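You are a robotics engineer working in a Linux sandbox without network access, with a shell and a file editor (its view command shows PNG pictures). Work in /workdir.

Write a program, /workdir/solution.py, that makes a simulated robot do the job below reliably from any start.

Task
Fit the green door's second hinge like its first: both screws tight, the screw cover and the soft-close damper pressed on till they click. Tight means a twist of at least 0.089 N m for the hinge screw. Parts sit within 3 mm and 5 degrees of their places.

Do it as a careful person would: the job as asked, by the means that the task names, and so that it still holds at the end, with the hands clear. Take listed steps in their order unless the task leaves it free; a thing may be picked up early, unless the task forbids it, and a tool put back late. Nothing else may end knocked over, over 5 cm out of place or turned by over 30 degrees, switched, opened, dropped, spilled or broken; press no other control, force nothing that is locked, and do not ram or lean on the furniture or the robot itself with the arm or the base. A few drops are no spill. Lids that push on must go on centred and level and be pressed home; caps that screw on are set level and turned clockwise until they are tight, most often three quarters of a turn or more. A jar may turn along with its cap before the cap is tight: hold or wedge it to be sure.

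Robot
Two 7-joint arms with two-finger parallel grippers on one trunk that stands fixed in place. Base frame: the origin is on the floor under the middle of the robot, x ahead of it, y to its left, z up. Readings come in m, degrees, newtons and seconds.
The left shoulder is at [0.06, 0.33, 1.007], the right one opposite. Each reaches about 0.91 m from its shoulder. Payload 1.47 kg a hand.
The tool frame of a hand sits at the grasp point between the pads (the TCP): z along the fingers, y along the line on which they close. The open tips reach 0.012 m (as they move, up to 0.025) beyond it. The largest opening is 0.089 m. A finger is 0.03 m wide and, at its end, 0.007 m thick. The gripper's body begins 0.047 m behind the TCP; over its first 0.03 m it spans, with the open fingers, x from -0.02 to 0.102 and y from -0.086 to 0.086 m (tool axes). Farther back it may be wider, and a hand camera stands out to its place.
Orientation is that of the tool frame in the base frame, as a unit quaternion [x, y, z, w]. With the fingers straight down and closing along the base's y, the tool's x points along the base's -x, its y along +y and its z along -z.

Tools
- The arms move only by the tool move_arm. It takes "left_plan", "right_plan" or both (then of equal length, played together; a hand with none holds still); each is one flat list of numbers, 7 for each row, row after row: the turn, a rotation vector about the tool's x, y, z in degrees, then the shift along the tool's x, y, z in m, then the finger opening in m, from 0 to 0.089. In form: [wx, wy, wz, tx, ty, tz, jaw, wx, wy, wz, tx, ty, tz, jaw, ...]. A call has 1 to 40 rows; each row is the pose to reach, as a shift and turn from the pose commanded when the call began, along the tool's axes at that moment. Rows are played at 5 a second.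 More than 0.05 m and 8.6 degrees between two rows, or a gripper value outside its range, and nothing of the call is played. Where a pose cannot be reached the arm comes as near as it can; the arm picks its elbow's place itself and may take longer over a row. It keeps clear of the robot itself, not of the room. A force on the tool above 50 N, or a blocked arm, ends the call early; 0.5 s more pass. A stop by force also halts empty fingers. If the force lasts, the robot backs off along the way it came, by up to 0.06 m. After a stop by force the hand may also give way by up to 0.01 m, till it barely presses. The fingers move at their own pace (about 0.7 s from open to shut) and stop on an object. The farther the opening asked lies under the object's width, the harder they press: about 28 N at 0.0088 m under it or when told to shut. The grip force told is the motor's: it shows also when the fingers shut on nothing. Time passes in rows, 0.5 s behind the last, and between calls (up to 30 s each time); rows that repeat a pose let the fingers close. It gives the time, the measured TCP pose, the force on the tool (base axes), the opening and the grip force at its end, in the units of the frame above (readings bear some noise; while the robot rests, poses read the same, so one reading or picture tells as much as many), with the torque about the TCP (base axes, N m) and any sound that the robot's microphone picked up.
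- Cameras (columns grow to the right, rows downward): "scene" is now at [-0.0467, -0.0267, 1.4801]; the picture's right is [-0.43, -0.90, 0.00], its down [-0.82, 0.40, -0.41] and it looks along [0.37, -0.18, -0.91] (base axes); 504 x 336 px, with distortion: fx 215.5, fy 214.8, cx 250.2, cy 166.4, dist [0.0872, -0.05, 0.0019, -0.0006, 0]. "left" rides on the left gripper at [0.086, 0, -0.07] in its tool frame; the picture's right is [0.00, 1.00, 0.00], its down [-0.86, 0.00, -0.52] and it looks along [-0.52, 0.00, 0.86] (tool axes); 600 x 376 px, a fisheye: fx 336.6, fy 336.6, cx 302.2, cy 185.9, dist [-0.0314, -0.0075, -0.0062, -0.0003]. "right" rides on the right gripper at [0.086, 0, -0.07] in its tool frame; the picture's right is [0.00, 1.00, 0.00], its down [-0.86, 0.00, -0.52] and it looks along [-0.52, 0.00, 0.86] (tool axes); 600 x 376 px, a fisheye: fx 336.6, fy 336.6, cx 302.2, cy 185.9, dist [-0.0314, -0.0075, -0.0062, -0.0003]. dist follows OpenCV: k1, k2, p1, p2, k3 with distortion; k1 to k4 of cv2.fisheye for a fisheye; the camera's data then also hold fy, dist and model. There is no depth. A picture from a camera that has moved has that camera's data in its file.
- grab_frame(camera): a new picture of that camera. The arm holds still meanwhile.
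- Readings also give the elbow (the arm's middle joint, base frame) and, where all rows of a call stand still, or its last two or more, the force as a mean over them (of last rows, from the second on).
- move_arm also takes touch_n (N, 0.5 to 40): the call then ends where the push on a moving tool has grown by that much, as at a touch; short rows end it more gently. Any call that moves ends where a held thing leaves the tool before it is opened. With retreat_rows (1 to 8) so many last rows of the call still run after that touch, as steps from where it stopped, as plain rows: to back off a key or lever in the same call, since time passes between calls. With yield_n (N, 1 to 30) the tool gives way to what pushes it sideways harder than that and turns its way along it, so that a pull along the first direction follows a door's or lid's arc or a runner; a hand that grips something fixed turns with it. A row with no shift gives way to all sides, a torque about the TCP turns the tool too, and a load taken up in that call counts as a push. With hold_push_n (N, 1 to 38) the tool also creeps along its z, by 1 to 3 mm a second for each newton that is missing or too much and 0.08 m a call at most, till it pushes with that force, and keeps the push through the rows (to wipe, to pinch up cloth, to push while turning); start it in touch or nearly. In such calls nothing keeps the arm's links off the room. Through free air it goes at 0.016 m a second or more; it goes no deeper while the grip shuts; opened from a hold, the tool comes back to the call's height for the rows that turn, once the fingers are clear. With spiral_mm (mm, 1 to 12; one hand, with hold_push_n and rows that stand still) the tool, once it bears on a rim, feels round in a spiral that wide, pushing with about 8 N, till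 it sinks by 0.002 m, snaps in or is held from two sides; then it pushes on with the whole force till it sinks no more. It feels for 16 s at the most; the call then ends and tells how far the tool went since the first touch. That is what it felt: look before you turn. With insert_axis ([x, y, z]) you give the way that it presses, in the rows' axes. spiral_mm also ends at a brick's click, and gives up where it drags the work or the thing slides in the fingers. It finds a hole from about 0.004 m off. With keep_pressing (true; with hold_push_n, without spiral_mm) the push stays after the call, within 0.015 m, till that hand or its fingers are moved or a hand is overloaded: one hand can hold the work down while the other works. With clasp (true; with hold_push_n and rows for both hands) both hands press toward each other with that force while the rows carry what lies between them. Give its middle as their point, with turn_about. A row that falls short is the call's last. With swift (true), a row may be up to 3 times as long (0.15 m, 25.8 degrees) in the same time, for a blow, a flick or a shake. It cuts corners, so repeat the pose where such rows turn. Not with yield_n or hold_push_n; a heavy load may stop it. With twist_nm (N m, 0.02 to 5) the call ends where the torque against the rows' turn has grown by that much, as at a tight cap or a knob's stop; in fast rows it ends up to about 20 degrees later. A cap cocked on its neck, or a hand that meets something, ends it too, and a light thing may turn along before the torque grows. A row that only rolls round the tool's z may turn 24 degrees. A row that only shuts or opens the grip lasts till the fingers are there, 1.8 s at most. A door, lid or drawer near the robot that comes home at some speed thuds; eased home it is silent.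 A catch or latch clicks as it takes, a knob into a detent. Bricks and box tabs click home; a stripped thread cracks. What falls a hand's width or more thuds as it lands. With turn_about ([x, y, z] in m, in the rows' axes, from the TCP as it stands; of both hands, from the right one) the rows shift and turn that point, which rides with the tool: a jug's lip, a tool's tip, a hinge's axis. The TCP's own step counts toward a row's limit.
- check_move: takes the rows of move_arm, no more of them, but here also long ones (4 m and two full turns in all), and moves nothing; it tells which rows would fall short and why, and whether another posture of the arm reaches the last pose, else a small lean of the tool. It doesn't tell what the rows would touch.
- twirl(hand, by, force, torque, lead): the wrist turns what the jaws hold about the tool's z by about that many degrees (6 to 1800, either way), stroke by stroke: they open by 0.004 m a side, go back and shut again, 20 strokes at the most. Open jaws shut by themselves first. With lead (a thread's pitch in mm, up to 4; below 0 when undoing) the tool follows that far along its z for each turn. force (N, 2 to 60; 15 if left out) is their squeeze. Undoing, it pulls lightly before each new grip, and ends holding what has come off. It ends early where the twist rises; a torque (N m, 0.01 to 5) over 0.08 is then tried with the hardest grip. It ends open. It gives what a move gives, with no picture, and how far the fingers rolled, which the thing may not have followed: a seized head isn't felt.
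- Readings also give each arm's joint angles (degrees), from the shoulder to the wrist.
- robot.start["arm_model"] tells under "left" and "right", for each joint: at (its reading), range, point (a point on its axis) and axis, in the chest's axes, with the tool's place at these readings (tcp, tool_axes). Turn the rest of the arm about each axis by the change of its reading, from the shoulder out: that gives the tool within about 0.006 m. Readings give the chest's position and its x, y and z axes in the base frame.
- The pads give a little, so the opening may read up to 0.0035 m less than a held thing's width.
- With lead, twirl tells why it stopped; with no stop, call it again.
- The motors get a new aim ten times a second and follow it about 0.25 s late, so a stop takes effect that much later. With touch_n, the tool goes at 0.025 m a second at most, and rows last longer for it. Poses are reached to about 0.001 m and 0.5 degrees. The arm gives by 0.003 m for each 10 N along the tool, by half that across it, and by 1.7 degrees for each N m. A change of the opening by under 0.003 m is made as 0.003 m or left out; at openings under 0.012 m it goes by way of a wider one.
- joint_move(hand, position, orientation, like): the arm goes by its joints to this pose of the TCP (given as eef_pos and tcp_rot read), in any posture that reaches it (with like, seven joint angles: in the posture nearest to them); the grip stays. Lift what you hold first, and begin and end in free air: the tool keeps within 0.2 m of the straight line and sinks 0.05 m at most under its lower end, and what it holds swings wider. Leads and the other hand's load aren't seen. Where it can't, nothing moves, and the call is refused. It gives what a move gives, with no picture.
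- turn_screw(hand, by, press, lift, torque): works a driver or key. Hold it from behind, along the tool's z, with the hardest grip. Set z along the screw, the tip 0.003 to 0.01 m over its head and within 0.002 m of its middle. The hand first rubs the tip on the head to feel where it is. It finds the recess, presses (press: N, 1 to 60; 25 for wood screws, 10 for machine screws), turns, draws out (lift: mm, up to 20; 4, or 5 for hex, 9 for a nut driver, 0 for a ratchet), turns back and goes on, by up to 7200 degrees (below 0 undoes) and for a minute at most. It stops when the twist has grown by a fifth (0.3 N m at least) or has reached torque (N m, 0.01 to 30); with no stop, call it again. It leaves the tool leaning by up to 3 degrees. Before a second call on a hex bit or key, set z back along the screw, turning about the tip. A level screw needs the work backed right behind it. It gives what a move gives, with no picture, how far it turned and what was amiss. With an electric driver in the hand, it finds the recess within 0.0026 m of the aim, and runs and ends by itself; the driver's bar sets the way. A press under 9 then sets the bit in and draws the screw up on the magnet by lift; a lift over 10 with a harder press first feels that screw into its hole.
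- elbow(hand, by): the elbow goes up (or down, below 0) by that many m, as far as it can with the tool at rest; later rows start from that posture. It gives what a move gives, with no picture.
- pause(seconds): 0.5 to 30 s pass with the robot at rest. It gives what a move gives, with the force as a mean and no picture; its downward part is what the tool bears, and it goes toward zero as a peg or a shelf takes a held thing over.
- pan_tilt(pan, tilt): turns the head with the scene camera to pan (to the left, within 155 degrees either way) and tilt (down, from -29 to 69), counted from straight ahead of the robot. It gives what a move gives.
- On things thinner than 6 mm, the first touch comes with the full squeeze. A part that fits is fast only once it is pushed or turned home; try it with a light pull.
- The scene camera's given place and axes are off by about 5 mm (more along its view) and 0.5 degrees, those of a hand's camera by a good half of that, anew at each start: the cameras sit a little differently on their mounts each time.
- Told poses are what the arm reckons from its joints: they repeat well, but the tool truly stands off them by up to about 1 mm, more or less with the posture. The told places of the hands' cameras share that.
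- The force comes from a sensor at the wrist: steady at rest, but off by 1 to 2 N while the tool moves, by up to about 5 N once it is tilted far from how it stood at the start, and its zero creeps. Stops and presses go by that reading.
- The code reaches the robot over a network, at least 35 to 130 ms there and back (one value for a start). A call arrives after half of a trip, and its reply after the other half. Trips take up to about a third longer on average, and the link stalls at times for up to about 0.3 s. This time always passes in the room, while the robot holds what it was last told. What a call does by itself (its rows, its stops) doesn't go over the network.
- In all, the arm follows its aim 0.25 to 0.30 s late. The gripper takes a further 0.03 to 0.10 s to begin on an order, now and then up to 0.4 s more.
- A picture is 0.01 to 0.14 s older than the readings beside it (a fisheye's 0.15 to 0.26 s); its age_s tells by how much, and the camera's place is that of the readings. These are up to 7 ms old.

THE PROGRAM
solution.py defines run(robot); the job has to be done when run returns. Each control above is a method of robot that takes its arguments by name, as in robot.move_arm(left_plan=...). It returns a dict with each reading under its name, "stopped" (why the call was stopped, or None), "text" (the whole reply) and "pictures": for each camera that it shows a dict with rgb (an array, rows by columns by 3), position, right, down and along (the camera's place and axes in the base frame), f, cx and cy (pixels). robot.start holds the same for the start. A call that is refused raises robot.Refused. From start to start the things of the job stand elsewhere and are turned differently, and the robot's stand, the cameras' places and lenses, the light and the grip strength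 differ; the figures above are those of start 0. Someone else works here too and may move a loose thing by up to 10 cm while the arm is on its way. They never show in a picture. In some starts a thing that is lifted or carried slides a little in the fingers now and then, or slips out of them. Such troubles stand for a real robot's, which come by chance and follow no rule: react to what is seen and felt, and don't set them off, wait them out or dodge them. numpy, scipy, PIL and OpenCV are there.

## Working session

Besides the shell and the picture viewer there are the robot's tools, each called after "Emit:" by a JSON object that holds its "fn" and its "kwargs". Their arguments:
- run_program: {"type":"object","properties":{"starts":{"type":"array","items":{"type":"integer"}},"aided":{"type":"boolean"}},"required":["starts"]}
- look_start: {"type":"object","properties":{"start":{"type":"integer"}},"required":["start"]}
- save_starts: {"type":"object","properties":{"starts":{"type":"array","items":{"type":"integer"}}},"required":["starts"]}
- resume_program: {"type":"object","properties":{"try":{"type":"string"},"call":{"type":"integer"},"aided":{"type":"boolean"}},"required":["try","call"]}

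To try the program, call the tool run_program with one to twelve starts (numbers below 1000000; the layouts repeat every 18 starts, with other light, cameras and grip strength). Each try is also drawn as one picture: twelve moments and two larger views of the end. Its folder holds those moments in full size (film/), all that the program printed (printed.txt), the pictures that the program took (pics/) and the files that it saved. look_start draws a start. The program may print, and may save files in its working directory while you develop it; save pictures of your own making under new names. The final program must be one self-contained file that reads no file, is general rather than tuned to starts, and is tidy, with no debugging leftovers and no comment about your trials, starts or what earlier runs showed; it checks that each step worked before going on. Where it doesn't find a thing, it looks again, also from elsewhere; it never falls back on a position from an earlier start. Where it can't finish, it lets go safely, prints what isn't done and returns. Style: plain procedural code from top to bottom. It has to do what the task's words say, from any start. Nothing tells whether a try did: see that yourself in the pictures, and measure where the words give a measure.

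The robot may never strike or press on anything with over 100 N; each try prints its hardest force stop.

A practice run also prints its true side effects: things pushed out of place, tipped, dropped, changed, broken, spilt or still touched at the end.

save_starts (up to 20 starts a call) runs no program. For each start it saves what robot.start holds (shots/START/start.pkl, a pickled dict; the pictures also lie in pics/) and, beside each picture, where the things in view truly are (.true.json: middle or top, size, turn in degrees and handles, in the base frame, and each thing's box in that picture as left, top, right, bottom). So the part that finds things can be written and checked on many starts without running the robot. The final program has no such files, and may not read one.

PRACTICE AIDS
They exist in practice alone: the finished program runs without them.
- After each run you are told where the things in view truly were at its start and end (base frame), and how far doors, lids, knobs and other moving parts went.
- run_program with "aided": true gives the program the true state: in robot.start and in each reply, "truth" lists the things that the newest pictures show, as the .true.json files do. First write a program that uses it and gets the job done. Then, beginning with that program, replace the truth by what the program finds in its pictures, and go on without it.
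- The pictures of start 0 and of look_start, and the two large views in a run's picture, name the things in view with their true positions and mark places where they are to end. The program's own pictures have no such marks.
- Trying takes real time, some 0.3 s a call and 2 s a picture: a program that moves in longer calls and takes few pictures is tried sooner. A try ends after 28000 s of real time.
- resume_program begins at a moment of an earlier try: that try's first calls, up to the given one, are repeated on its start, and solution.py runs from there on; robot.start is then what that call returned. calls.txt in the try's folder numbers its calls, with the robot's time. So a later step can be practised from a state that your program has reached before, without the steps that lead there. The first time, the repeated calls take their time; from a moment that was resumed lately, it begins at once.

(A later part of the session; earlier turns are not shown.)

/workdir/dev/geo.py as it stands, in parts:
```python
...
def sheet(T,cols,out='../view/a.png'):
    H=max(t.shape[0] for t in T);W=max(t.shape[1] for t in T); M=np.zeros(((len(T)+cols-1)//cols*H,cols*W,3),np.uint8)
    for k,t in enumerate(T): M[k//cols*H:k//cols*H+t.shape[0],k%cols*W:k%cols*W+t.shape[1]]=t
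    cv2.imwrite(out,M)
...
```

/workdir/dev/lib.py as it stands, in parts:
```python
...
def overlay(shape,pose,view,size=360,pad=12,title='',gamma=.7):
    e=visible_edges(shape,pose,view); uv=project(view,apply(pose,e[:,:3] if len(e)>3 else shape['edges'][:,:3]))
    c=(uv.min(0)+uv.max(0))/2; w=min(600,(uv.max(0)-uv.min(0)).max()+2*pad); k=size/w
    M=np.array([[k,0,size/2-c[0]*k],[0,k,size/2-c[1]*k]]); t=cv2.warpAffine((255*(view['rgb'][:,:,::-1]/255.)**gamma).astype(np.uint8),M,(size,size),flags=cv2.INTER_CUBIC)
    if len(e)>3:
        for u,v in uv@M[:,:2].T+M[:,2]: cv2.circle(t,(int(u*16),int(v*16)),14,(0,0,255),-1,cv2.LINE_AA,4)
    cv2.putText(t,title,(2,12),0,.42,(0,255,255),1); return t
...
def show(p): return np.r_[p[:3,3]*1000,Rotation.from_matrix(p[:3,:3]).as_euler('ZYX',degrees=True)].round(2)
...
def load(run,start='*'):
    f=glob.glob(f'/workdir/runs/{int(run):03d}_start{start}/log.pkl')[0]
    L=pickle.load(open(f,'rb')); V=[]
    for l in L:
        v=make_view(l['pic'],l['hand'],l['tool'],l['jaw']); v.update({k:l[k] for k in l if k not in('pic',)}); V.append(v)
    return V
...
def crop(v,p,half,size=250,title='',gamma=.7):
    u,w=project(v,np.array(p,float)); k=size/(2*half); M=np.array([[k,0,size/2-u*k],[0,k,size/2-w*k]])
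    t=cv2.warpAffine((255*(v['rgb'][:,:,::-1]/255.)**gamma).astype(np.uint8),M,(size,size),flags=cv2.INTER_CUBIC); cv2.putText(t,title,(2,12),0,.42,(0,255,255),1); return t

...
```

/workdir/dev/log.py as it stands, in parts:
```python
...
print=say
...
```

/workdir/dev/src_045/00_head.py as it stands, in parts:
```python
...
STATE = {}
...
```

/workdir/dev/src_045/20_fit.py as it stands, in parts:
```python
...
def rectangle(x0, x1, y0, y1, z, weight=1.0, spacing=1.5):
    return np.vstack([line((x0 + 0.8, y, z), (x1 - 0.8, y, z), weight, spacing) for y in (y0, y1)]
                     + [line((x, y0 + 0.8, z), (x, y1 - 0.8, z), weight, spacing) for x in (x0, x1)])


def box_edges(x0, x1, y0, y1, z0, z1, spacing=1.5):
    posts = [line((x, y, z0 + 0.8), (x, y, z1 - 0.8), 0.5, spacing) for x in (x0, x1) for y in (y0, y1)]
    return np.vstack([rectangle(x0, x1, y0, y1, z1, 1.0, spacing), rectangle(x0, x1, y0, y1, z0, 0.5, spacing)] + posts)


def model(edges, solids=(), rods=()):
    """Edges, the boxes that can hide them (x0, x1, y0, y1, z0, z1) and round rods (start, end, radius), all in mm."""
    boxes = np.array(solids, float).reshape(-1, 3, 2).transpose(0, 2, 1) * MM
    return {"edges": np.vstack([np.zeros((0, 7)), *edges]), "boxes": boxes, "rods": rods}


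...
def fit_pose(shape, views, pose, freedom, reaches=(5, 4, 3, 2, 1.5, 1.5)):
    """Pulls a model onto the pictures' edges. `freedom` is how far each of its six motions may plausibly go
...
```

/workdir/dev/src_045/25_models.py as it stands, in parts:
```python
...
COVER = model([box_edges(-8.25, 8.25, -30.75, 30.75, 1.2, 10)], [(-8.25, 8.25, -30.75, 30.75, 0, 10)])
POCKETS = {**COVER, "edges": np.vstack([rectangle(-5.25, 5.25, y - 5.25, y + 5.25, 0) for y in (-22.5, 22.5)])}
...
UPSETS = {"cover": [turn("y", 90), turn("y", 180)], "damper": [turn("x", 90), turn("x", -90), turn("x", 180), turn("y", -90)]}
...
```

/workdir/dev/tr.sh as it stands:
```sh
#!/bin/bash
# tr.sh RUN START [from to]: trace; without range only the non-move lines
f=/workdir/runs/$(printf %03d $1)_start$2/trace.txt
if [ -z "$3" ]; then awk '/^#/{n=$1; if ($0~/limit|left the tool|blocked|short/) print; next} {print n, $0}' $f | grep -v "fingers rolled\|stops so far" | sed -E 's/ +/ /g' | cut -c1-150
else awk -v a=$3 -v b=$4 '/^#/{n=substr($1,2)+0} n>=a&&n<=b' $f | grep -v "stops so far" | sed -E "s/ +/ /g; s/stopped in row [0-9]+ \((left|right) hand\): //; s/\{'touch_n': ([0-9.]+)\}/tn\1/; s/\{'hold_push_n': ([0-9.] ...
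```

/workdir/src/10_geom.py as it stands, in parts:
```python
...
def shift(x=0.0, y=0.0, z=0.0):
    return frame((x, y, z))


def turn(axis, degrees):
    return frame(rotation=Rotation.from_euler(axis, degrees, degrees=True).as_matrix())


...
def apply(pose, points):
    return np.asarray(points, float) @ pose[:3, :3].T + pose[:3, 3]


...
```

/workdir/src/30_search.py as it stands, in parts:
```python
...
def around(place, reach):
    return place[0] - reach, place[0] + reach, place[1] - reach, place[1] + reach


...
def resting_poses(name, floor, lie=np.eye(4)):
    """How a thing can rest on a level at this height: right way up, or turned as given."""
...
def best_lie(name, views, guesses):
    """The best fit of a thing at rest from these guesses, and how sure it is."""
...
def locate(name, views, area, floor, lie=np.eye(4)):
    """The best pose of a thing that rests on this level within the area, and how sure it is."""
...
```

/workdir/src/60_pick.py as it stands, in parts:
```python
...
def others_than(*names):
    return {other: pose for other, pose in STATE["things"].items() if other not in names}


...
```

```bash
cd /workdir && cat > dev/b1.py <<'E'
from lib import *
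V=load(46,41)
I=[i for i,v in enumerate(V) if 795<v['call']<845]
ims=[]
for i in I:
    v=V[i]; STATE.update(v['state'])
    ims.append(crop(v,[.361,.122,.748],70 if v['tool'][2,3]>.87 else 130,300,'%d'%v['call']))
sheet(ims[:12],4)
print([t for t in V[I[-1]]['truth'] if 'cover' in t['name']])
E
cd dev && python3 b1.py; cd ..; dev/tr.sh 46 41 | grep -n "cover" | head -60
```

```text
[{'name': 'hinge screw cover', 'centre': [0.363, 0.124, 0.748], 'size': [0.062, 0.017, 0.01], 'yaw': 128.0, 'tilt': 90, 'foot_top_z': [0.74, 0.757]}]
7:#43 found cover 0.7 [272.31 160.97 739.92 101.72 0.01 0.01]
33:#164 found cover 0.69 0.11 0.18 0.16 [272.16 161.34 739.93 101.85 -0. 0.03]
72:#277 == step 8 press the cover on at call 277
73:#281 cover seen 0.82 [271.49 160.82 740.07 101.74 0.08 -0.03]
74:#283 cover seen 0.73 [271.98 160.81 739.97 101.75 0.24 -0.04]
76:#288 press the cover on: the cover has slipped in the right hand
78:#308 found cover 0.15 0.19 0.19 0.44 0.41 0.4 0.23 0.35 0.35 [366.45 80.02 739.95 23.57 0.02 -0.06]
79:#342 found cover 0.19 0.15 0.18 0.3 0.57 0.36 0.2 0.29 0.32 [ 367.44 80.83 748.33 -152.93 -89.81 177.23]
80:#342 == step 8 press the cover on at call 342
81:#366 found cover 0.64 0.15 0.17 0.16 0.33 0.47 0.59 0.19 0.31 0.33 [359.42 76.88 748.2 17.45 89.69 -5.98]
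82:#390 found cover 0.62 0.15 0.2 0.18 0.45 0.44 0.44 0.0 0.3 0.33 [358.43 76.58 748.27 8.37 89.63 -15.69]
83:#414 found cover 0.62 0.15 0.2 0.19 0.44 0.46 0.48 0.24 0.36 0.0 [358.55 76.65 748.25 2.76 89.59 -21.39]
84:#438 found cover 0.59 0.15 0.19 0.17 0.34 0.59 0.41 0.21 0.31 0.33 [358.26 76.48 748.41 17.59 89.94 -6.31]
85:#462 found cover 0.58 0.15 0.18 0.17 0.42 0.51 0.46 0.24 0.3 0.34 [358.24 76.46 748.49 5.56 89.87 -18.81]
86:#462 press the cover on: there is no room to take the cover
88:#481 found cover 0.59 0.15 0.18 0.16 0.42 0.44 0.44 0.33 0.31 0.26 [357.99 76.47 748.37 14.97 89.83 -9.37]
89:#481 == step 8 press the cover on at call 481
90:#505 found cover 0.61 0.13 0.18 0.17 0.27 0.41 0.61 0.0 0.29 0.36 [358.24 76.51 748.55 26.92 89.74 2.98]
91:#529 found cover 0.6 0.13 0.19 0.18 0.43 0.6 0.64 0.31 0.34 0.29 [ 366.39 80.2 749.93 -156.46 0.03 -179.98]
92:#553 found cover 0.64 0.14 0.18 0.17 0.44 0.42 0.64 0.27 0.31 0.3 [ 367.22 80.42 750.38 -156.39 -0.02 -179.95]
93:#577 found cover 0.61 0.15 0.19 0.17 0.45 0.41 0.61 0.0 0.32 0.33 [367.45 80.41 740.69 23.59 0.04 -0.06]
94:#601 found cover 0.4 0.14 0.18 0.17 0.31 0.43 0.43 0.0 0.31 0.38 [ 425.6 -127.73 748.17 92.22 -89.8 -2.61]
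95:#635 found cover 0.31 0.19 0.16 0.17 0.32 0.6 0.4 0.2 0.29 0.32 [359.32 77.1 748.44 100.31 89.91 76.36]
96:#635 press the cover on: there is no room to take the cover
98:#654 found cover 0.59 0.13 0.14 0.14 0.44 0.42 0.61 0.25 0.33 0.34 [ 367.97 80.46 750.1 -156.51 0. -179.95]
99:#654 == step 8 press the cover on at call 654
100:#676 found cover 0.13 0.14 0.18 0.17 0.32 0.49 0.6 0.23 0.29 0.36 [360.31 123.07 740.05 40.18 -0.03 0.02]
101:#680 cover seen 0.15 [360.95 122.38 740.04 41.42 -0.02 0.02]
102:#698 found cover 0.37 0.15 0.19 0.17 0.36 0.51 0.64 0.23 0.3 0.32 [360.67 122.74 739.93 39.74 -0.04 -0.02]
103:#702 cover seen 0.31 [350.27 125.12 739.95 39.97 -0.02 0. ]
104:#704 cover seen 0.2 [321.67 123.99 739.94 134.14 0. 0.04]
105:#708 press the cover on: the fingers did not get the cover
107:#727 found cover 0.39 0.15 0.19 0.17 0.36 0.44 0.58 0.29 0.5 0.35 [363.14 124.55 739.95 39.22 -0.03 0.05]
108:#727 == step 8 press the cover on at call 727
109:#731 cover seen 0.54 [356.47 123.27 739.92 39.34 -0.05 -0. ]
110:#733 cover seen 0.51 [355.4 124.52 739.97 38.84 -0.05 0. ]
111:#737 press the cover on: the fingers did not get the cover
113:#756 found cover 0.34 0.16 0.18 0.17 0.34 0.44 0.63 0.23 0.3 0.35 [361.05 123.33 740.43 39.2 0.01 0.04]
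114:#756 == step 8 press the cover on at call 756
115:#760 cover seen 0.2 [362.46 122.81 740.42 38.99 0.02 0.05]
116:#762 cover seen 0.18 [362.03 121.93 740.42 40.05 0.02 0.06]
117:#780 found cover 0.37 0.16 0.19 0.18 0.33 0.48 0.65 0.0 0.29 0.34 [361.08 123.51 739.93 38.68 -0.04 0.02]
118:#784 cover seen 0.32 [350.02 126.6 739.93 38.43 -0.03 0. ]
119:#786 cover seen 0.21 [360.19 123.71 739.95 39.1 -0.04 0.01]
120:#790 press the cover on: the fingers did not get the cover
122:#809 found cover 0.34 0.14 0.19 0.18 0.34 0.48 0.63 0.22 0.31 0.33 [362.88 124.22 740.14 36.53 -0.02 0.01]
123:#809 == step 8 press the cover on at call 809
124:#813 cover seen 0.22 [363.98 123.71 740.13 37.78 0.01 0.02]
125:#815 cover seen 0.2 [363.68 122.53 740.1 37.81 0.01 0.02]
126:#819 press the cover on: the fingers did not get the cover
128:#838 found cover 0.34 0.14 0.18 0.17 0.39 0.49 0.66 0.24 0.28 0.33 [365.71 126.1 739.95 37.34 -0.02 -0.06]
129:#838 == step 8 press the cover on at call 838
130:#842 cover seen 0.45 [358.54 124.94 739.92 39.08 -0.04 -0.01]
131:#844 cover seen 0.53 [357.45 125.96 739.99 37.49 -0.04 0.01]
132:#848 press the cover on: the fingers did not get the cover
133:#850 Not done: press the cover on; press the damper on; look the hinge over
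```

View /workdir/view/a.png

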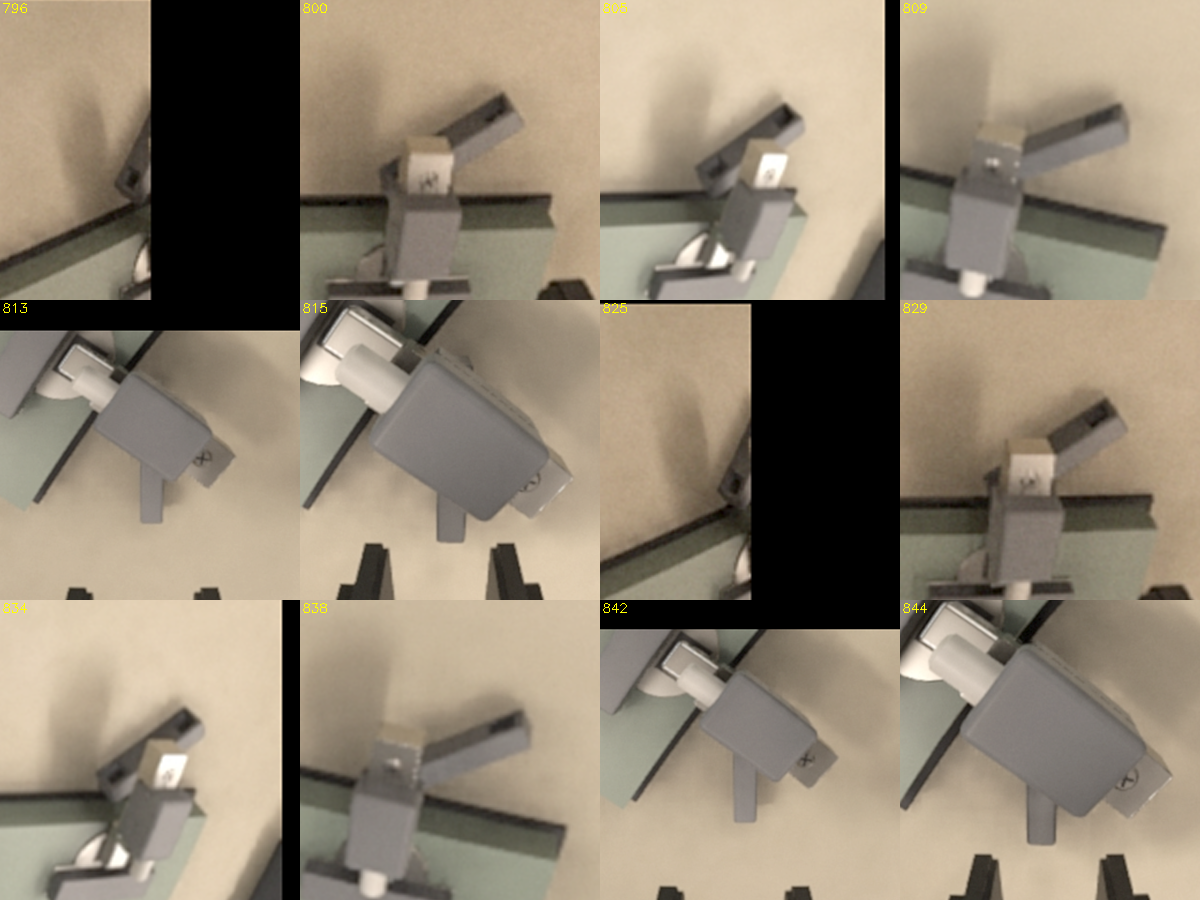

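```bash
cd /workdir && cat > dev/b2.py <<'E'
from lib import *
V=load(46,41)
I=[i for i,v in enumerate(V) if 795<v['call']<817]
STATE.update(V[I[-1]]['state']); STATE['things']=others_than('cover')
W=[V[i] for i in I]
for vs,t in ((W[:4],'low'),(W,'all')):
  for lie in [np.eye(4)]+UPSETS['cover']+[turn('y',-90)]:
    p,s=locate('cover',vs,around([.363,.124],.03),STATE['bench'],lie); print(t,round(s,2),show(p))
for sg in (90,-90):
  g=shift(.361,.1235,0)@turn('z',38)@resting_poses('cover',STATE['bench'],turn('y',sg))[0]@shift(z=-.005)
  p,s=best_lie('cover',W[:4],[g]); print(sg,s,show(p))
ims=[overlay(COVER,p,v,300) for v in W]
sheet(ims,3)
E
cd dev && python3 b2.py; cd ..; dev/tr.sh 46 41 284 292;  dev/tr.sh 46 41 342 352
```

```text
low 0.34 [ 354.93  117.64  750.11 -142.3     0.01  179.89]
low 0.61 [355.5  118.53 748.39  19.6   89.93 -17.03]
low 0.63 [362.89 124.21 740.13  36.51  -0.02   0.01]
low 0.73 [356.5  119.06 748.24   9.68  89.83 -26.95]
all 0.36 [379.64 127.35 740.06  -0.11   0.2   -0.22]
all 0.55 [ 363.99  125.03  748.25 -178.32  -89.82 -145.33]
all 0.57 [362.98 124.24 740.04  36.52   0.    -0.  ]
all 0.71 [ 364.3   124.95  748.55 -130.34  -89.82  167.13]
90 0.6073397248433767 [355.58 118.57 748.33  45.62  89.93   8.67]
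-90 0.7355084493780732 [356.52 119.06 748.22  17.47  89.83 -19.26]
#284 t646 r p[271.5 161.6 782.4] f101 tilt0.1 F[-0.4 -0.5 0.4] T[ 0.11 -0.04 0. ] jaw75.7 g0 q[ 65 27 2 113 -2 40 -34] e[ 14 -16 124] 
#285 t647 r tn2.5 p[271.3 161. 762.5] f101 tilt0.1 F[-0.1 -0.7 -0.1] T[ 0.13 0. -0.01] jaw75.7 g0 q[ 65 30 2 113 -2 37 -34] e[ 14 -16 124] 
#286 t649 r p[271.4 160.9 762.6] f102 tilt0.2 F[-0.3 -0.3 -0.1] T[ 0.07 -0.04 -0.01] jaw61.9 g28 q[ 65 30 2 113 -2 37 -34] e[ 14 -16 124] 
#287 t650 r p[271.7 160.9 774.5] f102 tilt0.1 F[-0.6 -0.2 0. ] T[ 0.06 -0.08 -0.01] jaw61.9 g28 q[ 64 28 2 113 -2 39 -34] e[ 14 -16 124] 
#288 t652 r p[363.9 10.3 828.4] f31 tilt0.1 F[-0.3 -0.9 -0.4] T[ 0.14 -0.03 -0.02] jaw12.7 g4 q[ 59 10 -10 130 3 40 15] e[ 12 -25 129] the held thing left the tool; the c
press the cover on: the cover has slipped in the right hand
#289 t654 pause r {'seconds': 1.0} p[363.9 10.6 828.3] f31 tilt0.1 F[-0.4 -0.1 0.1] T[ 0.05 -0.04 -0.01] jaw0.0 g23 q[ 59 10 -10 130 3 40 15] e[ 12 -25 129] 
#290 t655 r p[363.9 10.6 828.3] f31 tilt0.1 F[-0.5 -0.1 0.1] T[ 0.04 -0.06 -0.01] jaw14.8 g0 q[ 59 10 -10 130 3 40 15] e[ 12 -25 129] 
#291 t657 r p[ 364.2 9.4 1050.1] f31 tilt0.1 F[-0.7 -0.3 -0.2] T[ 0.07 -0.09 -0.01] jaw14.8 g0 q[ 57 -5 -8 108 -1 76 18] e[ 8 -31 130] 
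#292 t659 joint_move r p[ 378.6 -561.1 1050.2] f-35 tilt0.0 F[-0.7 -0.6 0.2] T[ 0.1 -0.07 0. ] jaw14.8 g0 q[ 5 -21 -35 120 -12 78 10] e[ 0 -37 130] 
#342 pic 61 left 
found cover 0.19 0.15 0.18 0.3 0.57 0.36 0.2 0.29 0.32 [ 367.44 80.83 748.33 -152.93 -89.81 177.23]
== step 8 press the cover on at call 342
#343 t756 l p[ 454.2 63.7 1050.2] f-120 tilt0.3 F[0.9 0.4 0. ] T[-0.04 0.13 -0.01] jaw88.9 g0 q[ 33 -1 1 104 0 76 -86] e[ 10 30 130] 
#344 t758 joint_move l p[ 380.1 560.4 1049.9] f35 tilt0.2 F[0.6 0.5 0. ] T[-0.07 0.08 0. ] jaw88.9 g0 q[ 4 -21 -34 120 -12 77 10] e[ 0 36 130] 
#345 t761 joint_move r p[ 358.5 66.9 1049.6] f60 tilt28.0 F[-0.2 -0.4 0.6] T[0.08 0.02 0.01] jaw88.9 g0 q[ 50 4 16 102 -29 79 13] e[ 9 -27 130] 
#346 t764 r p[356.5 69.7 806.7] f60 tilt28.0 F[-0.3 -0.2 0.3] T[ 0.05 -0.02 0. ] jaw88.9 g0 q[ 54 22 10 119 -43 50 34] e[ 15 -20 126] 
#347 t767 r tn2.5 p[358.3 68.6 776.4] f60 tilt28.0 F[-0.6 -0.1 0.6] T[ 0.05 -0.04 0.02] jaw88.9 g0 q[ 54 25 9 120 -46 47 38] e[ 15 -19 125] 
#348 t769 r tn4 p[373. 59.1 776.3] f60 tilt28.0 F[-0.4 -0.2 0.1] T[ 0.05 -0.04 0.01] jaw88.9 g0 q[ 53 25 8 120 -47 45 37] e[ 16 -19 125] 
#349 t771 r p[357.5 67.8 816.3] f60 tilt28.0 F[-0.5 0.1 0.1] T[ 0. -0.04 0. ] jaw88.9 g0 q[ 53 20 10 120 -42 51 34] e[ 14 -20 126] 
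#350 t772 r p[ 357.2 67.4 1050.2] f60 tilt27.9 F[-0.3 -0.4 0.3] T[ 0.06 -0.01 0.02] jaw88.9 g0 q[ 52 4 14 102 -29 79 13] e[ 9 -27 130] 
#351 t776 joint_move r p[ 304.6 -185.5 1050.1] f155 tilt0.1 F[-0.3 0. 0.1] T[ 0.02 -0.02 -0.02] jaw88.9 g0 q[ 32 -38 -1 137 -1 82 -124] e[ -6 -41 127] 
#352 t778 r p[ 304.1 -185.3 920. ] f155 tilt0.1 F[-0.2 -0.3 -0.1] T[ 0.06 -0.01 -0.01] jaw88.9 g0 q[ 32 -35 -1 156 -1 59 -123] e[ -4 -40 128] 
```

View /workdir/view/a.png

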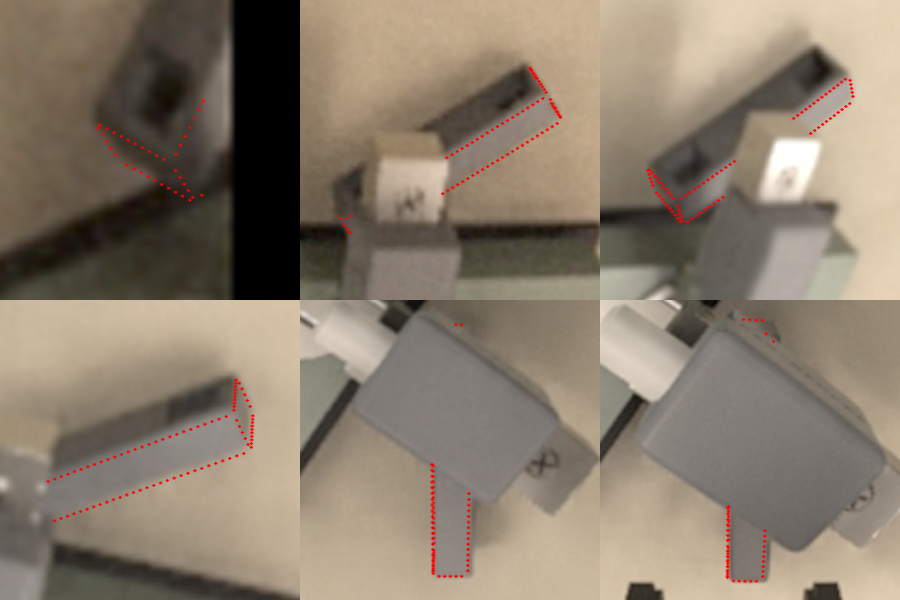

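```bash
cd /workdir && dev/tr.sh 46 41 366 374;  dev/tr.sh 46 41 390 398; dev/tr.sh 46 41 414 421; dev/tr.sh 46 41 654 661; cat > dev/b1.py <<'E'
from lib import *
V=load(46,41)
I=[i for i,v in enumerate(V) if 305<v['call']<395]
ims=[]
for i in I:
    v=V[i]; STATE.update(v['state'])
    ims.append(crop(v,[.365,.08,.748],80 if v['tool'][2,3]>.87 else 130,240,'%d'%v['call']))
sheet(ims[:20],5)
for i in I[::4]: print(V[i]['call'],[t for t in V[i]['truth'] if 'cover' in t['name']])
print(show(STATE['things']['door']))
E
cd dev && python3 b1.py
```

```text
#366 pic 65 left 
found cover 0.64 0.15 0.17 0.16 0.33 0.47 0.59 0.19 0.31 0.33 [359.42 76.88 748.2 17.45 89.69 -5.98]
#367 t806 l p[ 304.6 143.6 1049.8] f-165 tilt0.3 F[1. 0. 0.] T[0.01 0.15 0. ] jaw88.9 g0 q[ 39 -34 -1 134 0 80 -127] e[ -3 41 128] 
#368 t810 joint_move l p[ 380. 559.8 1050.3] f35 tilt0.1 F[ 0.8 -0.1 0.4] T[ 0.03 0.12 -0.01] jaw88.9 g0 q[ 5 -20 -34 120 -12 78 10] e[ 0 36 130] 
#369 t811 joint_move r p[ 358.6 68.4 1050.3] f60 tilt27.9 F[-0.4 0.2 0.6] T[ 0.02 -0.01 -0.01] jaw88.9 g0 q[ 52 4 14 102 -29 79 13] e[ 9 -27 130] 
#370 t814 r p[359.5 67.3 806.1] f60 tilt28.2 F[-0.5 -0.3 0.3] T[ 0.07 -0.04 0.02] jaw88.9 g0 q[ 54 22 10 120 -44 50 35] e[ 14 -20 126] 
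#371 t816 r tn2.5 p[359.3 67.5 775.7] f60 tilt28.2 F[-0.4 -0.2 0.4] T[ 0.06 -0.02 0.02] jaw88.9 g0 q[ 54 25 8 120 -46 47 38] e[ 15 -18 125] 
#372 t818 r tn4 p[374.3 59.6 775.9] f60 tilt28.2 F[-0.7 0. 0.6] T[ 0.03 -0.06 0.01] jaw88.9 g0 q[ 53 25 8 120 -47 46 37] e[ 16 -19 125] 
#373 t820 r p[359.2 67.5 816.6] f60 tilt28.2 F[-0.4 -0.2 0.3] T[ 0.06 -0.03 0. ] jaw88.9 g0 q[ 53 20 10 120 -43 51 34] e[ 14 -20 126] 
#374 t822 r p[ 359.9 67.5 1050. ] f60 tilt28.1 F[-0.3 -0.4 0.3] T[ 0.07 -0.02 0.02] jaw88.9 g0 q[ 52 4 14 103 -30 78 13] e[ 9 -27 130] 
#390 pic 69 left 
found cover 0.62 0.15 0.2 0.18 0.45 0.44 0.44 0.0 0.3 0.33 [358.43 76.58 748.27 8.37 89.63 -15.69]
#391 t854 l p[ 304.5 142.9 1050.1] f-165 tilt0.3 F[ 1. 0.2 -0.3] T[-0.01 0.14 -0.01] jaw88.9 g0 q[ 39 -34 -1 134 -1 80 -127] e[ -3 40 128] 
#392 t858 joint_move l p[ 380.6 559.7 1050.3] f35 tilt0.3 F[ 0.9 -0.1 0.3] T[ 0.03 0.13 -0.01] jaw88.9 g0 q[ 4 -20 -34 120 -11 78 10] e[ 0 36 130] 
#393 t859 joint_move r p[ 356.9 68.4 1050.1] f60 tilt28.3 F[-0.2 -0.2 0. ] T[ 0.06 -0.02 0.02] jaw88.9 g0 q[ 51 4 16 102 -30 79 14] e[ 9 -27 130] 
#394 t862 r p[357.5 68.1 806.2] f60 tilt27.6 F[-0.5 0.1 0.4] T[ 0.02 -0.04 0. ] jaw88.9 g0 q[ 54 21 10 120 -43 50 34] e[ 14 -20 126] 
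#395 t864 r tn2.5 p[357.5 68.4 775.4] f60 tilt27.6 F[-0.3 -0.4 0.6] T[ 0.09 -0.01 0.03] jaw88.9 g0 q[ 54 25 9 119 -46 47 37] e[ 15 -19 125] 
#396 t866 r tn4 p[372.8 60. 776.4] f60 tilt28.0 F[-0.8 -0.3 0.3] T[ 0.06 -0.08 0.04] jaw88.9 g0 q[ 53 25 8 120 -47 46 36] e[ 16 -19 125] 
#397 t868 r p[358.2 67.7 816.4] f60 tilt28.0 F[-0.4 0. 0.4] T[ 0.02 -0.03 0. ] jaw88.9 g0 q[ 53 20 10 120 -42 51 34] e[ 14 -20 126] 
#398 t870 r p[ 357.8 66.9 1049.3] f60 tilt28.0 F[-0.5 0.2 0.2] T[-0.01 -0.04 -0.01] jaw88.9 g0 q[ 52 4 14 103 -29 79 13] e[ 9 -27 130] 
#414 pic 73 left 
found cover 0.62 0.15 0.2 0.19 0.44 0.46 0.48 0.24 0.36 0.0 [358.55 76.65 748.25 2.76 89.59 -21.39]
#415 t903 l p[ 303.5 143.5 1049.9] f-165 tilt0.1 F[ 0.5 -0.4 0.1] T[ 0.05 0.07 -0.02] jaw88.9 g0 q[ 39 -34 -1 134 -1 80 -127] e[ -3 41 128] 
#416 t906 joint_move l p[ 379.7 560.4 1050.2] f35 tilt0.2 F[ 0.7 -0.2 -0.1] T[0.04 0.1 0. ] jaw88.9 g0 q[ 5 -21 -34 120 -12 78 10] e[ 0 36 130] 
#417 t908 joint_move r p[ 357.2 68.3 1048.9] f60 tilt28.1 F[-0.5 -0.5 -0.5] T[ 0.08 -0.1 0.05] jaw88.9 g0 q[ 50 4 16 102 -30 79 13] e[ 9 -27 130] 
#418 t911 r p[357.7 68.4 807.3] f60 tilt28.1 F[-0.6 0.1 0.3] T[ 0.02 -0.05 0. ] jaw88.9 g0 q[ 54 21 10 120 -43 50 35] e[ 14 -20 126] 
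#419 t913 r tn2.5 p[358.3 68.7 777. ] f60 tilt28.1 F[-0.8 -0.4 0.4] T[ 0.08 -0.06 0.04] jaw88.9 g0 q[ 54 25 9 119 -46 47 38] e[ 15 -19 125] 
#420 t915 r tn4 p[372.5 59.6 777.2] f60 tilt28.1 F[-0.6 0.1 0.5] T[ 0.02 -0.04 0.01] jaw88.9 g0 q[ 53 25 8 120 -47 46 36] e[ 16 -19 125] 
#421 t917 r p[358.2 68.1 816.2] f60 tilt28.1 F[-0.4 0. 0.3] T[ 0.02 -0.03 0.01] jaw88.9 g0 q[ 53 20 10 120 -43 51 34] e[ 14 -20 126] 
#654 pic 117 left 
found damper 0.6 0.24 0.21 0.2 [ 268.83 -30.38 740.15 -163.46 0.15 0.46]
found cover 0.59 0.13 0.14 0.14 0.44 0.42 0.61 0.25 0.33 0.34 [ 367.97 80.46 750.1 -156.51 0. -179.95]
== step 8 press the cover on at call 654
#655 t1391 l p[367.6 77. 806.3] f180 tilt28.0 F[ 1.9 0.3 -0.4] T[0. 0.26 0.14] jaw88.9 g0 q[ 43 17 6 124 -22 63 -117] e[ 16 23 127] 
#656 t1394 l tn2.5 p[367.8 77.6 776.3] f180 tilt28.0 F[ 1.2 0.4 -0.5] T[0. 0.16 0.08] jaw88.9 g0 q[ 43 21 6 124 -24 59 -115] e[ 17 22 126] 
#657 t1398 l tn4 p[367.5 127.9 776.2] f-180 tilt27.9 F[ 1.3 0.1 -0.4] T[0.02 0.16 0.09] jaw88.9 g0 q[ 40 16 4 133 -26 55 -117] e[ 16 25 127] 
#658 t1400 l p[367.6 77. 816. ] f-180 tilt27.9 F[ 1.6 0.4 -0.7] T[0.01 0.2 0.1 ] jaw88.9 g0 q[ 42 16 7 124 -22 64 -117] e[ 15 24 127] 
#659 t1402 l p[ 367.8 77.1 1049.5] f-180 tilt27.8 F[ 1.4 0.2 -1. ] T[0.05 0.18 0.09] jaw88.9 g0 q[ 41 1 10 102 -18 98 -128] e[ 10 29 130] 
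#660 t1406 joint_move l p[ 379.8 559.8 1050.1] f35 tilt0.3 F[ 1.5 -0.3 0.4] T[0.06 0.22 0. ] jaw88.9 g0 q[ 5 -21 -34 120 -12 77 10] e[ 0 36 130] 
#661 t1409 joint_move r p[ 303.6 -185.6 1050.1] f155 tilt0.1 F[-1. -0.6 0.2] T[ 0.11 -0.14 -0.02] jaw88.9 g0 q[ 31 -39 -1 137 0 82 -124] e[ -6 -40 127] 
308 [{'name': 'hinge screw cover', 'centre': [0.364, 0.079, 0.748], 'size': [0.062, 0.017, 0.01], 'yaw': 114.0, 'tilt': 90, 'foot_top_z': [0.74, 0.757]}]
325 [{'name': 'hinge screw cover', 'centre': [0.364, 0.079, 0.748], 'size': [0.062, 0.017, 0.01], 'yaw': 114.0, 'tilt': 90, 'foot_top_z': [0.74, 0.757]}]
342 [{'name': 'hinge screw cover', 'centre': [0.364, 0.079, 0.748], 'size': [0.062, 0.017, 0.01], 'yaw': 114.0, 'tilt': 90, 'foot_top_z': [0.74, 0.757]}]
366 [{'name': 'hinge screw cover', 'centre': [0.364, 0.079, 0.748], 'size': [0.062, 0.017, 0.01], 'yaw': 114.0, 'tilt': 90, 'foot_top_z': [0.74, 0.757]}]
390 [{'name': 'hinge screw cover', 'centre': [0.364, 0.079, 0.748], 'size': [0.062, 0.017, 0.01], 'yaw': 114.0, 'tilt': 90, 'foot_top_z': [0.74, 0.757]}]
[414.19 -55.54 761.92  -0.05   0.01  -0.  ]
```

View /workdir/view/a.png

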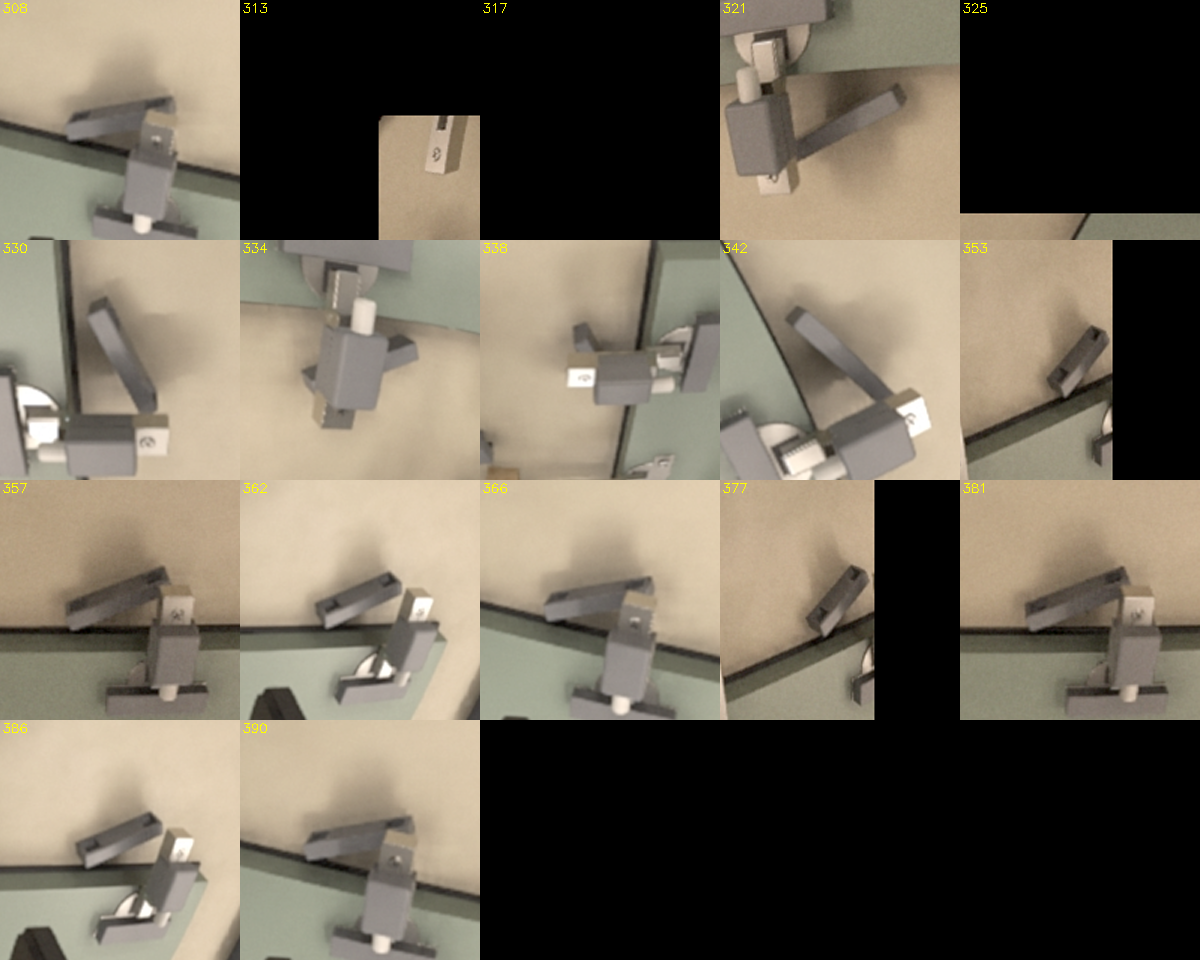

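```bash
cd /workdir && cat > dev/b3.py <<'E'
import glob,pickle,re
for f in sorted(glob.glob('/workdir/runs/04*/log.pkl')):
    L=pickle.load(open(f,'rb')); last={}
    for i,l in enumerate(L):
        for t in l.get('truth') or []:
            if ('cover' in t['name'] or 'damper' in t['name']) and t['centre'][1]<.5 and t.get('tilt',0)>40:
                k=(t['name'],tuple(round(x,2) for x in t['centre']),t.get('tilt'))
                if k not in last: last[k]=1; print(f.split('/')[-2],i,l['call'],k,t['yaw'])
E
python3 dev/b3.py; grep -n "stop" runs/046_start31/trace.txt | grep -v "stops so far\|touch" | head; grep -n "50 N\|limit" runs/046_start31/trace.txt | head
```

```text
043_start5 46 342 ('hinge screw cover', (0.3, 0.11, 0.75), 90) 136.0
044_start2 40 253 ('hinge screw cover', (0.48, 0.04, 0.77), 90) 175.0
044_start2 50 305 ('hinge screw cover', (0.48, 0.05, 0.77), 180) 175.0
044_start2 70 409 ('hinge screw cover', (0.48, 0.04, 0.77), 180) -5.0
044_start26 34 216 ('soft-close damper', (0.53, -0.1, 0.77), 91) 85.0
044_start26 44 268 ('soft-close damper', (0.53, -0.1, 0.77), 180) 84.0
044_start26 54 320 ('soft-close damper', (0.54, -0.1, 0.77), 91) 85.0
044_start30 34 214 ('soft-close damper', (0.49, -0.05, 0.77), 91) -95.0
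044_start30 44 266 ('soft-close damper', (0.48, -0.05, 0.77), 180) -94.0
044_start30 54 319 ('soft-close damper', (0.48, -0.05, 0.77), 91) -94.0
046_start11 70 453 ('soft-close damper', (0.48, -0.0, 0.77), 91) -94.0
046_start39 67 401 ('soft-close damper', (0.37, 0.18, 0.75), 180) -175.0
046_start39 71 425 ('soft-close damper', (0.38, 0.18, 0.75), 180) -175.0
046_start39 89 529 ('soft-close damper', (0.48, 0.0, 0.77), 180) -90.0
046_start39 91 546 ('soft-close damper', (0.48, 0.0, 0.77), 91) -95.0
046_start41 50 295 ('hinge screw cover', (0.36, 0.08, 0.75), 90) 114.0
046_start41 118 663 ('hinge screw cover', (0.36, 0.12, 0.75), 90) 130.0
186:#149 t315 l  p[485.9 139.1 790.5] f-91 tilt0.1 F[0.4 0.3 3.3] T[0.02 0.03 0.  ] jaw0.0 g22 q[ 37  16 -13 129   6  35 -72] e[ 17  26 127] stopped in row 2 (left hand): the force on the tool passed its limit at 50 N (the readings are from after the stop); the
186:#149 t315 l  p[485.9 139.1 790.5] f-91 tilt0.1 F[0.4 0.3 3.3] T[0.02 0.03 0.  ] jaw0.0 g22 q[ 37  16 -13 129   6  35 -72] e[ 17  26 127] stopped in row 2 (left hand): the force on the tool passed its limit at 50 N (the readings are from after the stop); the
```

```bash
cd /workdir && sed -n 172,196p runs/046_start31/trace.txt | cut -c1-420; grep -n "" runs/046_start31/printed.txt | tail; grep -n "^149\|^148\|^147" runs/046_start31/calls.txt | cut -c1-300
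```

```text
== step 4 start the second screw at call 137
#138 t296 r  p[ 424.1  -27.7 1049.4] f-80 tilt0.6 F[ 0.   0.3 -0.7] T[-0.02  0.   -0.01] jaw20.8 g0 q[ 36  -2   4 105   1  76 119] e[  9 -30 130] 
#139 t299 joint_move r  p[ 379.4 -560.1 1049.8] f-35 tilt0.2 F[-0.1  0.2 -0.3] T[ 0.   -0.01 -0.01] jaw20.8 g0 q[  7 -21 -36 120 -12  78  10] e[  0 -37 130] 
#140 t302 joint_move l  p[ 484.6  141.2 1049.7] f-90 tilt0.2 F[ 0.1 -0.3 -0.1] T[0.04 0.03 0.01] jaw20.0 g0 q[ 38  -3 -13 107  -1  76 -65] e[ 10  32 130] 
#141 t305 l  p[484.6 139.1 862.1] f-90 tilt0.2 F[-0.1 -0.4  0. ] T[ 0.05 -0.01  0.01] jaw14.0 g0 q[ 36   7 -12 127   2  46 -68] e[ 14  29 129] 
#142 pic 25 left 
second screw seen 0.66 [484.65 121.31 766.27  88.58  12.5    0.  ]
#143 t307 l  p[484.8 139.5 817.8] f-92 tilt0.3 F[ 0.2 -0.6  0.2] T[0.08 0.02 0.01] jaw14.0 g0 q[ 35  12 -11 129   4  39 -70] e[ 16  27 128] 
#144 pic 26 left 
second screw seen 0.63 [484.41 120.73 766.37  88.62  12.5    0.  ]
#145 t308 l  p[484.5 139.8 807.6] f-92 tilt0.2 F[ 0.1 -0.2  0.1] T[0.03 0.02 0.01] jaw14.0 g0 q[ 35  14 -11 129   4  37 -70] e[ 16  27 128] 
#146 t310 l {'touch_n': 2.5} p[485.3 139.2 787. ] f-92 tilt0.2 F[-0.3 -0.2  0.8] T[0.06 0.   0.01] jaw14.0 g0 q[ 37  17 -13 129   7  35 -72] e[ 17  26 127] stopped in row 7 (left hand): TOUCH 
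#147 t312 l {'hold_push_n': 3.5} p[485.4 139.1 786.9] f-92 tilt0.2 F[-0.9  0.1  2.7] T[0.07 0.01 0.  ] jaw13.6 g0 q[ 37  17 -13 129   7  35 -72] e[ 17  26 127] 
#148 t314 l  p[485.7 138.9 786.8] f-92 tilt0.1 F[-0.7 -0.1  2.9] T[0.05 0.03 0.  ] jaw4.0 g26 q[ 37  17 -13 129   7  35 -72] e[ 17  26 127] 
#149 t315 l  p[485.9 139.1 790.5] f-91 tilt0.1 F[0.4 0.3 3.3] T[0.02 0.03 0.  ] jaw0.0 g22 q[ 37  16 -13 129   6  35 -72] e[ 17  26 127] stopped in row 2 (left hand): the force on the tool passed its limit at 50 N (the readings are from after the stop); the
start the second screw: the second screw has slipped in the left hand
#150 t316 pause r {'seconds': 1.0} p[ 379.7 -560.2 1050.1] f-35 tilt0.0 F[-0.2  0.3 -0.2] T[-0.04 -0.04 -0.01] jaw20.8 g0 q[  7 -21 -36 120 -12  78  10] e[  0 -37 130] 
#151 t318 l  p[485.3 138.8 788.9] f-92 tilt0.1 F[ 0.2 -0.3  0. ] T[0.04 0.03 0.01] jaw14.8 g0 q[ 37  17 -13 129   7  35 -72] e[ 17  26 127] 
#152 t320 l  p[ 485.   138.8 1049.6] f-92 tilt0.2 F[ 0.  -0.5 -0.4] T[0.08 0.   0.  ] jaw14.8 g0 q[ 36  -3 -12 106   0  76 -67] e[ 10  32 130] 
#153 t323 joint_move l  p[ 380.6  559.2 1050.4] f35 tilt0.2 F[ 0.1 -0.5  0.2] T[0.07 0.01 0.01] jaw14.8 g0 q[  3 -20 -33 120 -11  77  10] e[  0  36 130] 
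#154 t326 joint_move r  p[ 303.1 -135.7 1050. ] f155 tilt0.1 F[-0.1  0.2 -0.2] T[-0.01 -0.02 -0.02] jaw20.8 g0 q[  48  -33   -7  133   -4   80 -113] e[ -2 -42 128] 
#155 t328 r  p[ 304.9 -135.2  919.9] f155 tilt0.1 F[-0.3  0.3 -0.1] T[-0.04 -0.06 -0.01] jaw88.4 g0 q[  47  -28   -8  151   -4   57 -112] e[  0 -40 129] 
#156 pic 27 right 
#157 t330 r  p[ 305.6 -135.  1049.8] f155 tilt0.1 F[-0.3  0.3  0. ] T[-0.03 -0.05 -0.02] jaw88.4 g0 q[  47  -33   -7  133   -4   80 -112] e[ -1 -42 128] 
#158 t332 joint_move r  p[ 303.8   93.8 1050.1] f180 tilt0.3 F[-0.3  0.1 -0.1] T[ 0.   -0.04 -0.01] jaw88.4 g0 q[  57    2    3  101    0   77 -120] e[  9 -28 130] 
1:start the second screw: the second screw has slipped in the left hand
2:Done: the hinge is fitted.
3:== end at call 293 t 640.1
147:147 312.3 s move_arm
148:148 313.8 s move_arm
149:149 314.8 s move_arm
```

```bash
cd /workdir && cp -r src dev/src_046 && cat dev/ed.py && cat > dev/b4.py <<'E'
from lib import *
import sys
# fallen cover: four low views each; compare lies
cases=[(43,5),(44,2),(46,41),(46,35)]
PLAIN=model([box_edges(-8.25, 8.25, -30.75, 30.75, 0.3, 10),rectangle(-8.25, 8.25, -30.75, 30.75,0.3,.5)], [(-8.25, 8.25, -30.75, 30.75, 0.3, 10)])
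for run,s in cases:
    V=load(run,s); n=0
    for i in range(3,len(V)):
        W=V[i-3:i+1]
        if not all(abs(v['tool'][2,3]-.92)<.01 for v in W) or [v['hand'] for v in W]!=['right','right','left','left']: continue
        T=[t for v in W for t in v['truth'] or [] if 'cover' in t['name'] and t['centre'][0]<.6 and not (abs(t['centre'][2]-.769)<.002 and abs(t['centre'][0]-.424)<.004)]
        if not T or i<16: continue
        t=T[-1]; n+=1
        if run==46 and s==41 and n%3!=1: continue
        STATE.update(W[-1]['state']); STATE['things']=others_than('cover'); STATE['fallen']=set()
        floor=STATE['bench'] if t['foot_top_z'][0]<.75 else STATE['things']['door'][2,3]
        out=[]
        for lie in [np.eye(4)]+UPSETS['cover']:
            p,sh=locate('cover',W,around(t['centre'],.04),floor,lie)
            up=np.abs(p[2,:3]).round(); fr=np.r_[3 - 2.3 * up, 0.5 + 3.5 * up]
            p2,s2=fit_pose(PLAIN,W,p,fr,(3,2,1.5,1.5))
            pk=[fit_pose(POCKETS,W,q,[.7]*6,(3,2,1.5))[1] for q in (p2,p2@shift(z=.01)@turn('y',180))]
            out.append('%.2f %.2f pk %.2f %.2f d%4.1f'%(sh,s2,*pk,1000*np.linalg.norm(apply(p2,[0,0,.005])-t['centre'])))
        print(run,s,W[-1]['call'],'tilt',t.get('tilt'),' | '.join(out),flush=True)
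E
cd dev && python3 b4.py
```

```text
def sub(p,*pairs):
    p='/workdir/src/'+p; s=open(p).read()
    for a,b in pairs:
        assert s.count(a)==1,(p,a,s.count(a)); s=s.replace(a,b)
    open(p,'w').write(s)
def cut(p,a,b,new):
    p='/workdir/src/'+p; s=open(p).read(); i=s.index(a); j=s.index(b,i) if b else len(s); open(p,'w').write(s[:i]+new+s[j:])
43 5 102 tilt 0 0.68 0.70 pk 0.00 0.02 d 0.7 | 0.36 0.18 pk 0.17 0.48 d16.1 | 0.66 0.69 pk 0.03 0.00 d 0.8
43 5 323 tilt 0 0.73 0.74 pk 0.00 0.02 d 0.7 | 0.36 0.20 pk 0.17 0.50 d15.3 | 0.74 0.74 pk 0.04 0.00 d 0.6
43 5 355 tilt 90 0.34 0.32 pk 0.00 0.12 d 6.7 | 0.56 0.39 pk 0.15 0.00 d10.2 | 0.49 0.39 pk 0.17 0.00 d 5.2
43 5 442 tilt 90 0.32 0.38 pk 0.00 0.18 d 5.0 | 0.62 0.72 pk 0.20 0.00 d 0.9 | 0.49 0.38 pk 0.18 0.00 d 4.6
43 5 529 tilt 90 0.33 0.32 pk 0.00 0.07 d 6.7 | 0.62 0.72 pk 0.19 0.00 d 0.8 | 0.29 0.32 pk 0.17 0.00 d 6.4
43 5 616 tilt 90 0.34 0.41 pk 0.00 0.18 d 4.2 | 0.55 0.41 pk 0.19 0.00 d10.2 | 0.53 0.41 pk 0.17 0.00 d 3.9
44 2 134 tilt 0 0.64 0.67 pk 0.00 0.00 d 1.5 | 0.33 0.25 pk 0.16 0.18 d18.7 | 0.68 0.67 pk 0.01 0.00 d 1.6
44 2 266 tilt 90 0.24 0.29 pk 0.00 0.07 d13.6 | 0.49 0.55 pk 0.50 0.38 d 2.5 | 0.30 0.25 pk 0.18 0.00 d 7.2
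44 2 318 tilt 180 0.59 0.59 pk 0.00 0.88 d 1.2 | 0.25 0.31 pk 0.31 0.46 d10.8 | 0.71 0.58 pk 0.88 0.00 d 1.4
44 2 370 tilt 90 0.23 0.26 pk 0.00 0.11 d 6.7 | 0.56 0.61 pk 0.33 0.45 d 1.9 | 0.33 0.27 pk 0.14 0.00 d 6.6
44 2 422 tilt 180 0.57 0.57 pk 0.00 0.83 d 1.2 | 0.26 0.27 pk 0.28 0.36 d10.3 | 0.72 0.56 pk 0.84 0.00 d 1.4
46 41 82 tilt 0 0.72 0.71 pk 0.00 0.02 d 0.3 | 0.25 0.16 pk 0.13 0.65 d17.7 | 0.63 0.71 pk 0.03 0.00 d 0.2
46 41 366 tilt 90 0.40 0.34 pk 0.00 0.20 d28.7 | 0.46 0.31 pk 0.26 0.00 d 8.3 | 0.59 0.45 pk 0.32 0.00 d 4.2
46 41 438 tilt 90 0.47 0.41 pk 0.00 0.09 d28.2 | 0.59 0.63 pk 0.42 0.00 d 1.0 | 0.35 0.41 pk 0.30 0.00 d30.1
46 41 505 tilt 90 0.44 0.49 pk 0.00 0.29 d 3.9 | 0.46 0.31 pk 0.29 0.00 d 8.2 | 0.67 0.67 pk 0.02 0.00 d32.8
46 41 577 tilt 90 0.51 0.44 pk 0.00 0.19 d27.9 | 0.47 0.32 pk 0.31 0.00 d 8.5 | 0.31 0.28 pk 0.33 0.00 d 2.9
46 41 676 tilt 90 0.33 0.30 pk 0.00 0.15 d26.4 | 0.44 0.33 pk 0.09 0.00 d10.6 | 0.60 0.44 pk 0.23 0.00 d 4.2
46 41 756 tilt 90 0.34 0.32 pk 0.00 0.39 d 7.1 | 0.45 0.29 pk 0.14 0.00 d22.1 | 0.63 0.47 pk 0.24 0.00 d 3.7
46 41 838 tilt 90 0.39 0.39 pk 0.00 0.34 d 7.9 | 0.50 0.41 pk 0.14 0.00 d10.0 | 0.66 0.48 pk 0.19 0.00 d 4.7
46 35 66 tilt 0 0.71 0.71 pk 0.00 0.01 d 1.3 | 0.47 0.29 pk 0.09 0.00 d17.5 | 0.79 0.71 pk 0.01 0.00 d 1.3
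46 35 131 tilt 0 0.70 0.70 pk 0.00 0.01 d 1.6 | 0.43 0.26 pk 0.11 0.00 d17.6 | 0.76 0.70 pk 0.03 0.00 d 1.7
46 35 224 tilt 0 0.70 0.71 pk 0.00 0.01 d 1.4 | 0.49 0.28 pk 0.11 0.00 d17.8 | 0.77 0.70 pk 0.02 0.00 d 1.5
46 35 272 tilt 0 0.60 0.59 pk 0.00 0.01 d 1.1 | 0.43 0.25 pk 0.08 0.00 d18.2 | 0.63 0.59 pk 0.03 0.00 d 1.1
46 35 377 tilt 0 0.68 0.71 pk 0.00 0.04 d 1.3 | 0.27 0.16 pk 0.09 0.23 d16.4 | 0.74 0.71 pk 0.05 0.00 d 1.4
```

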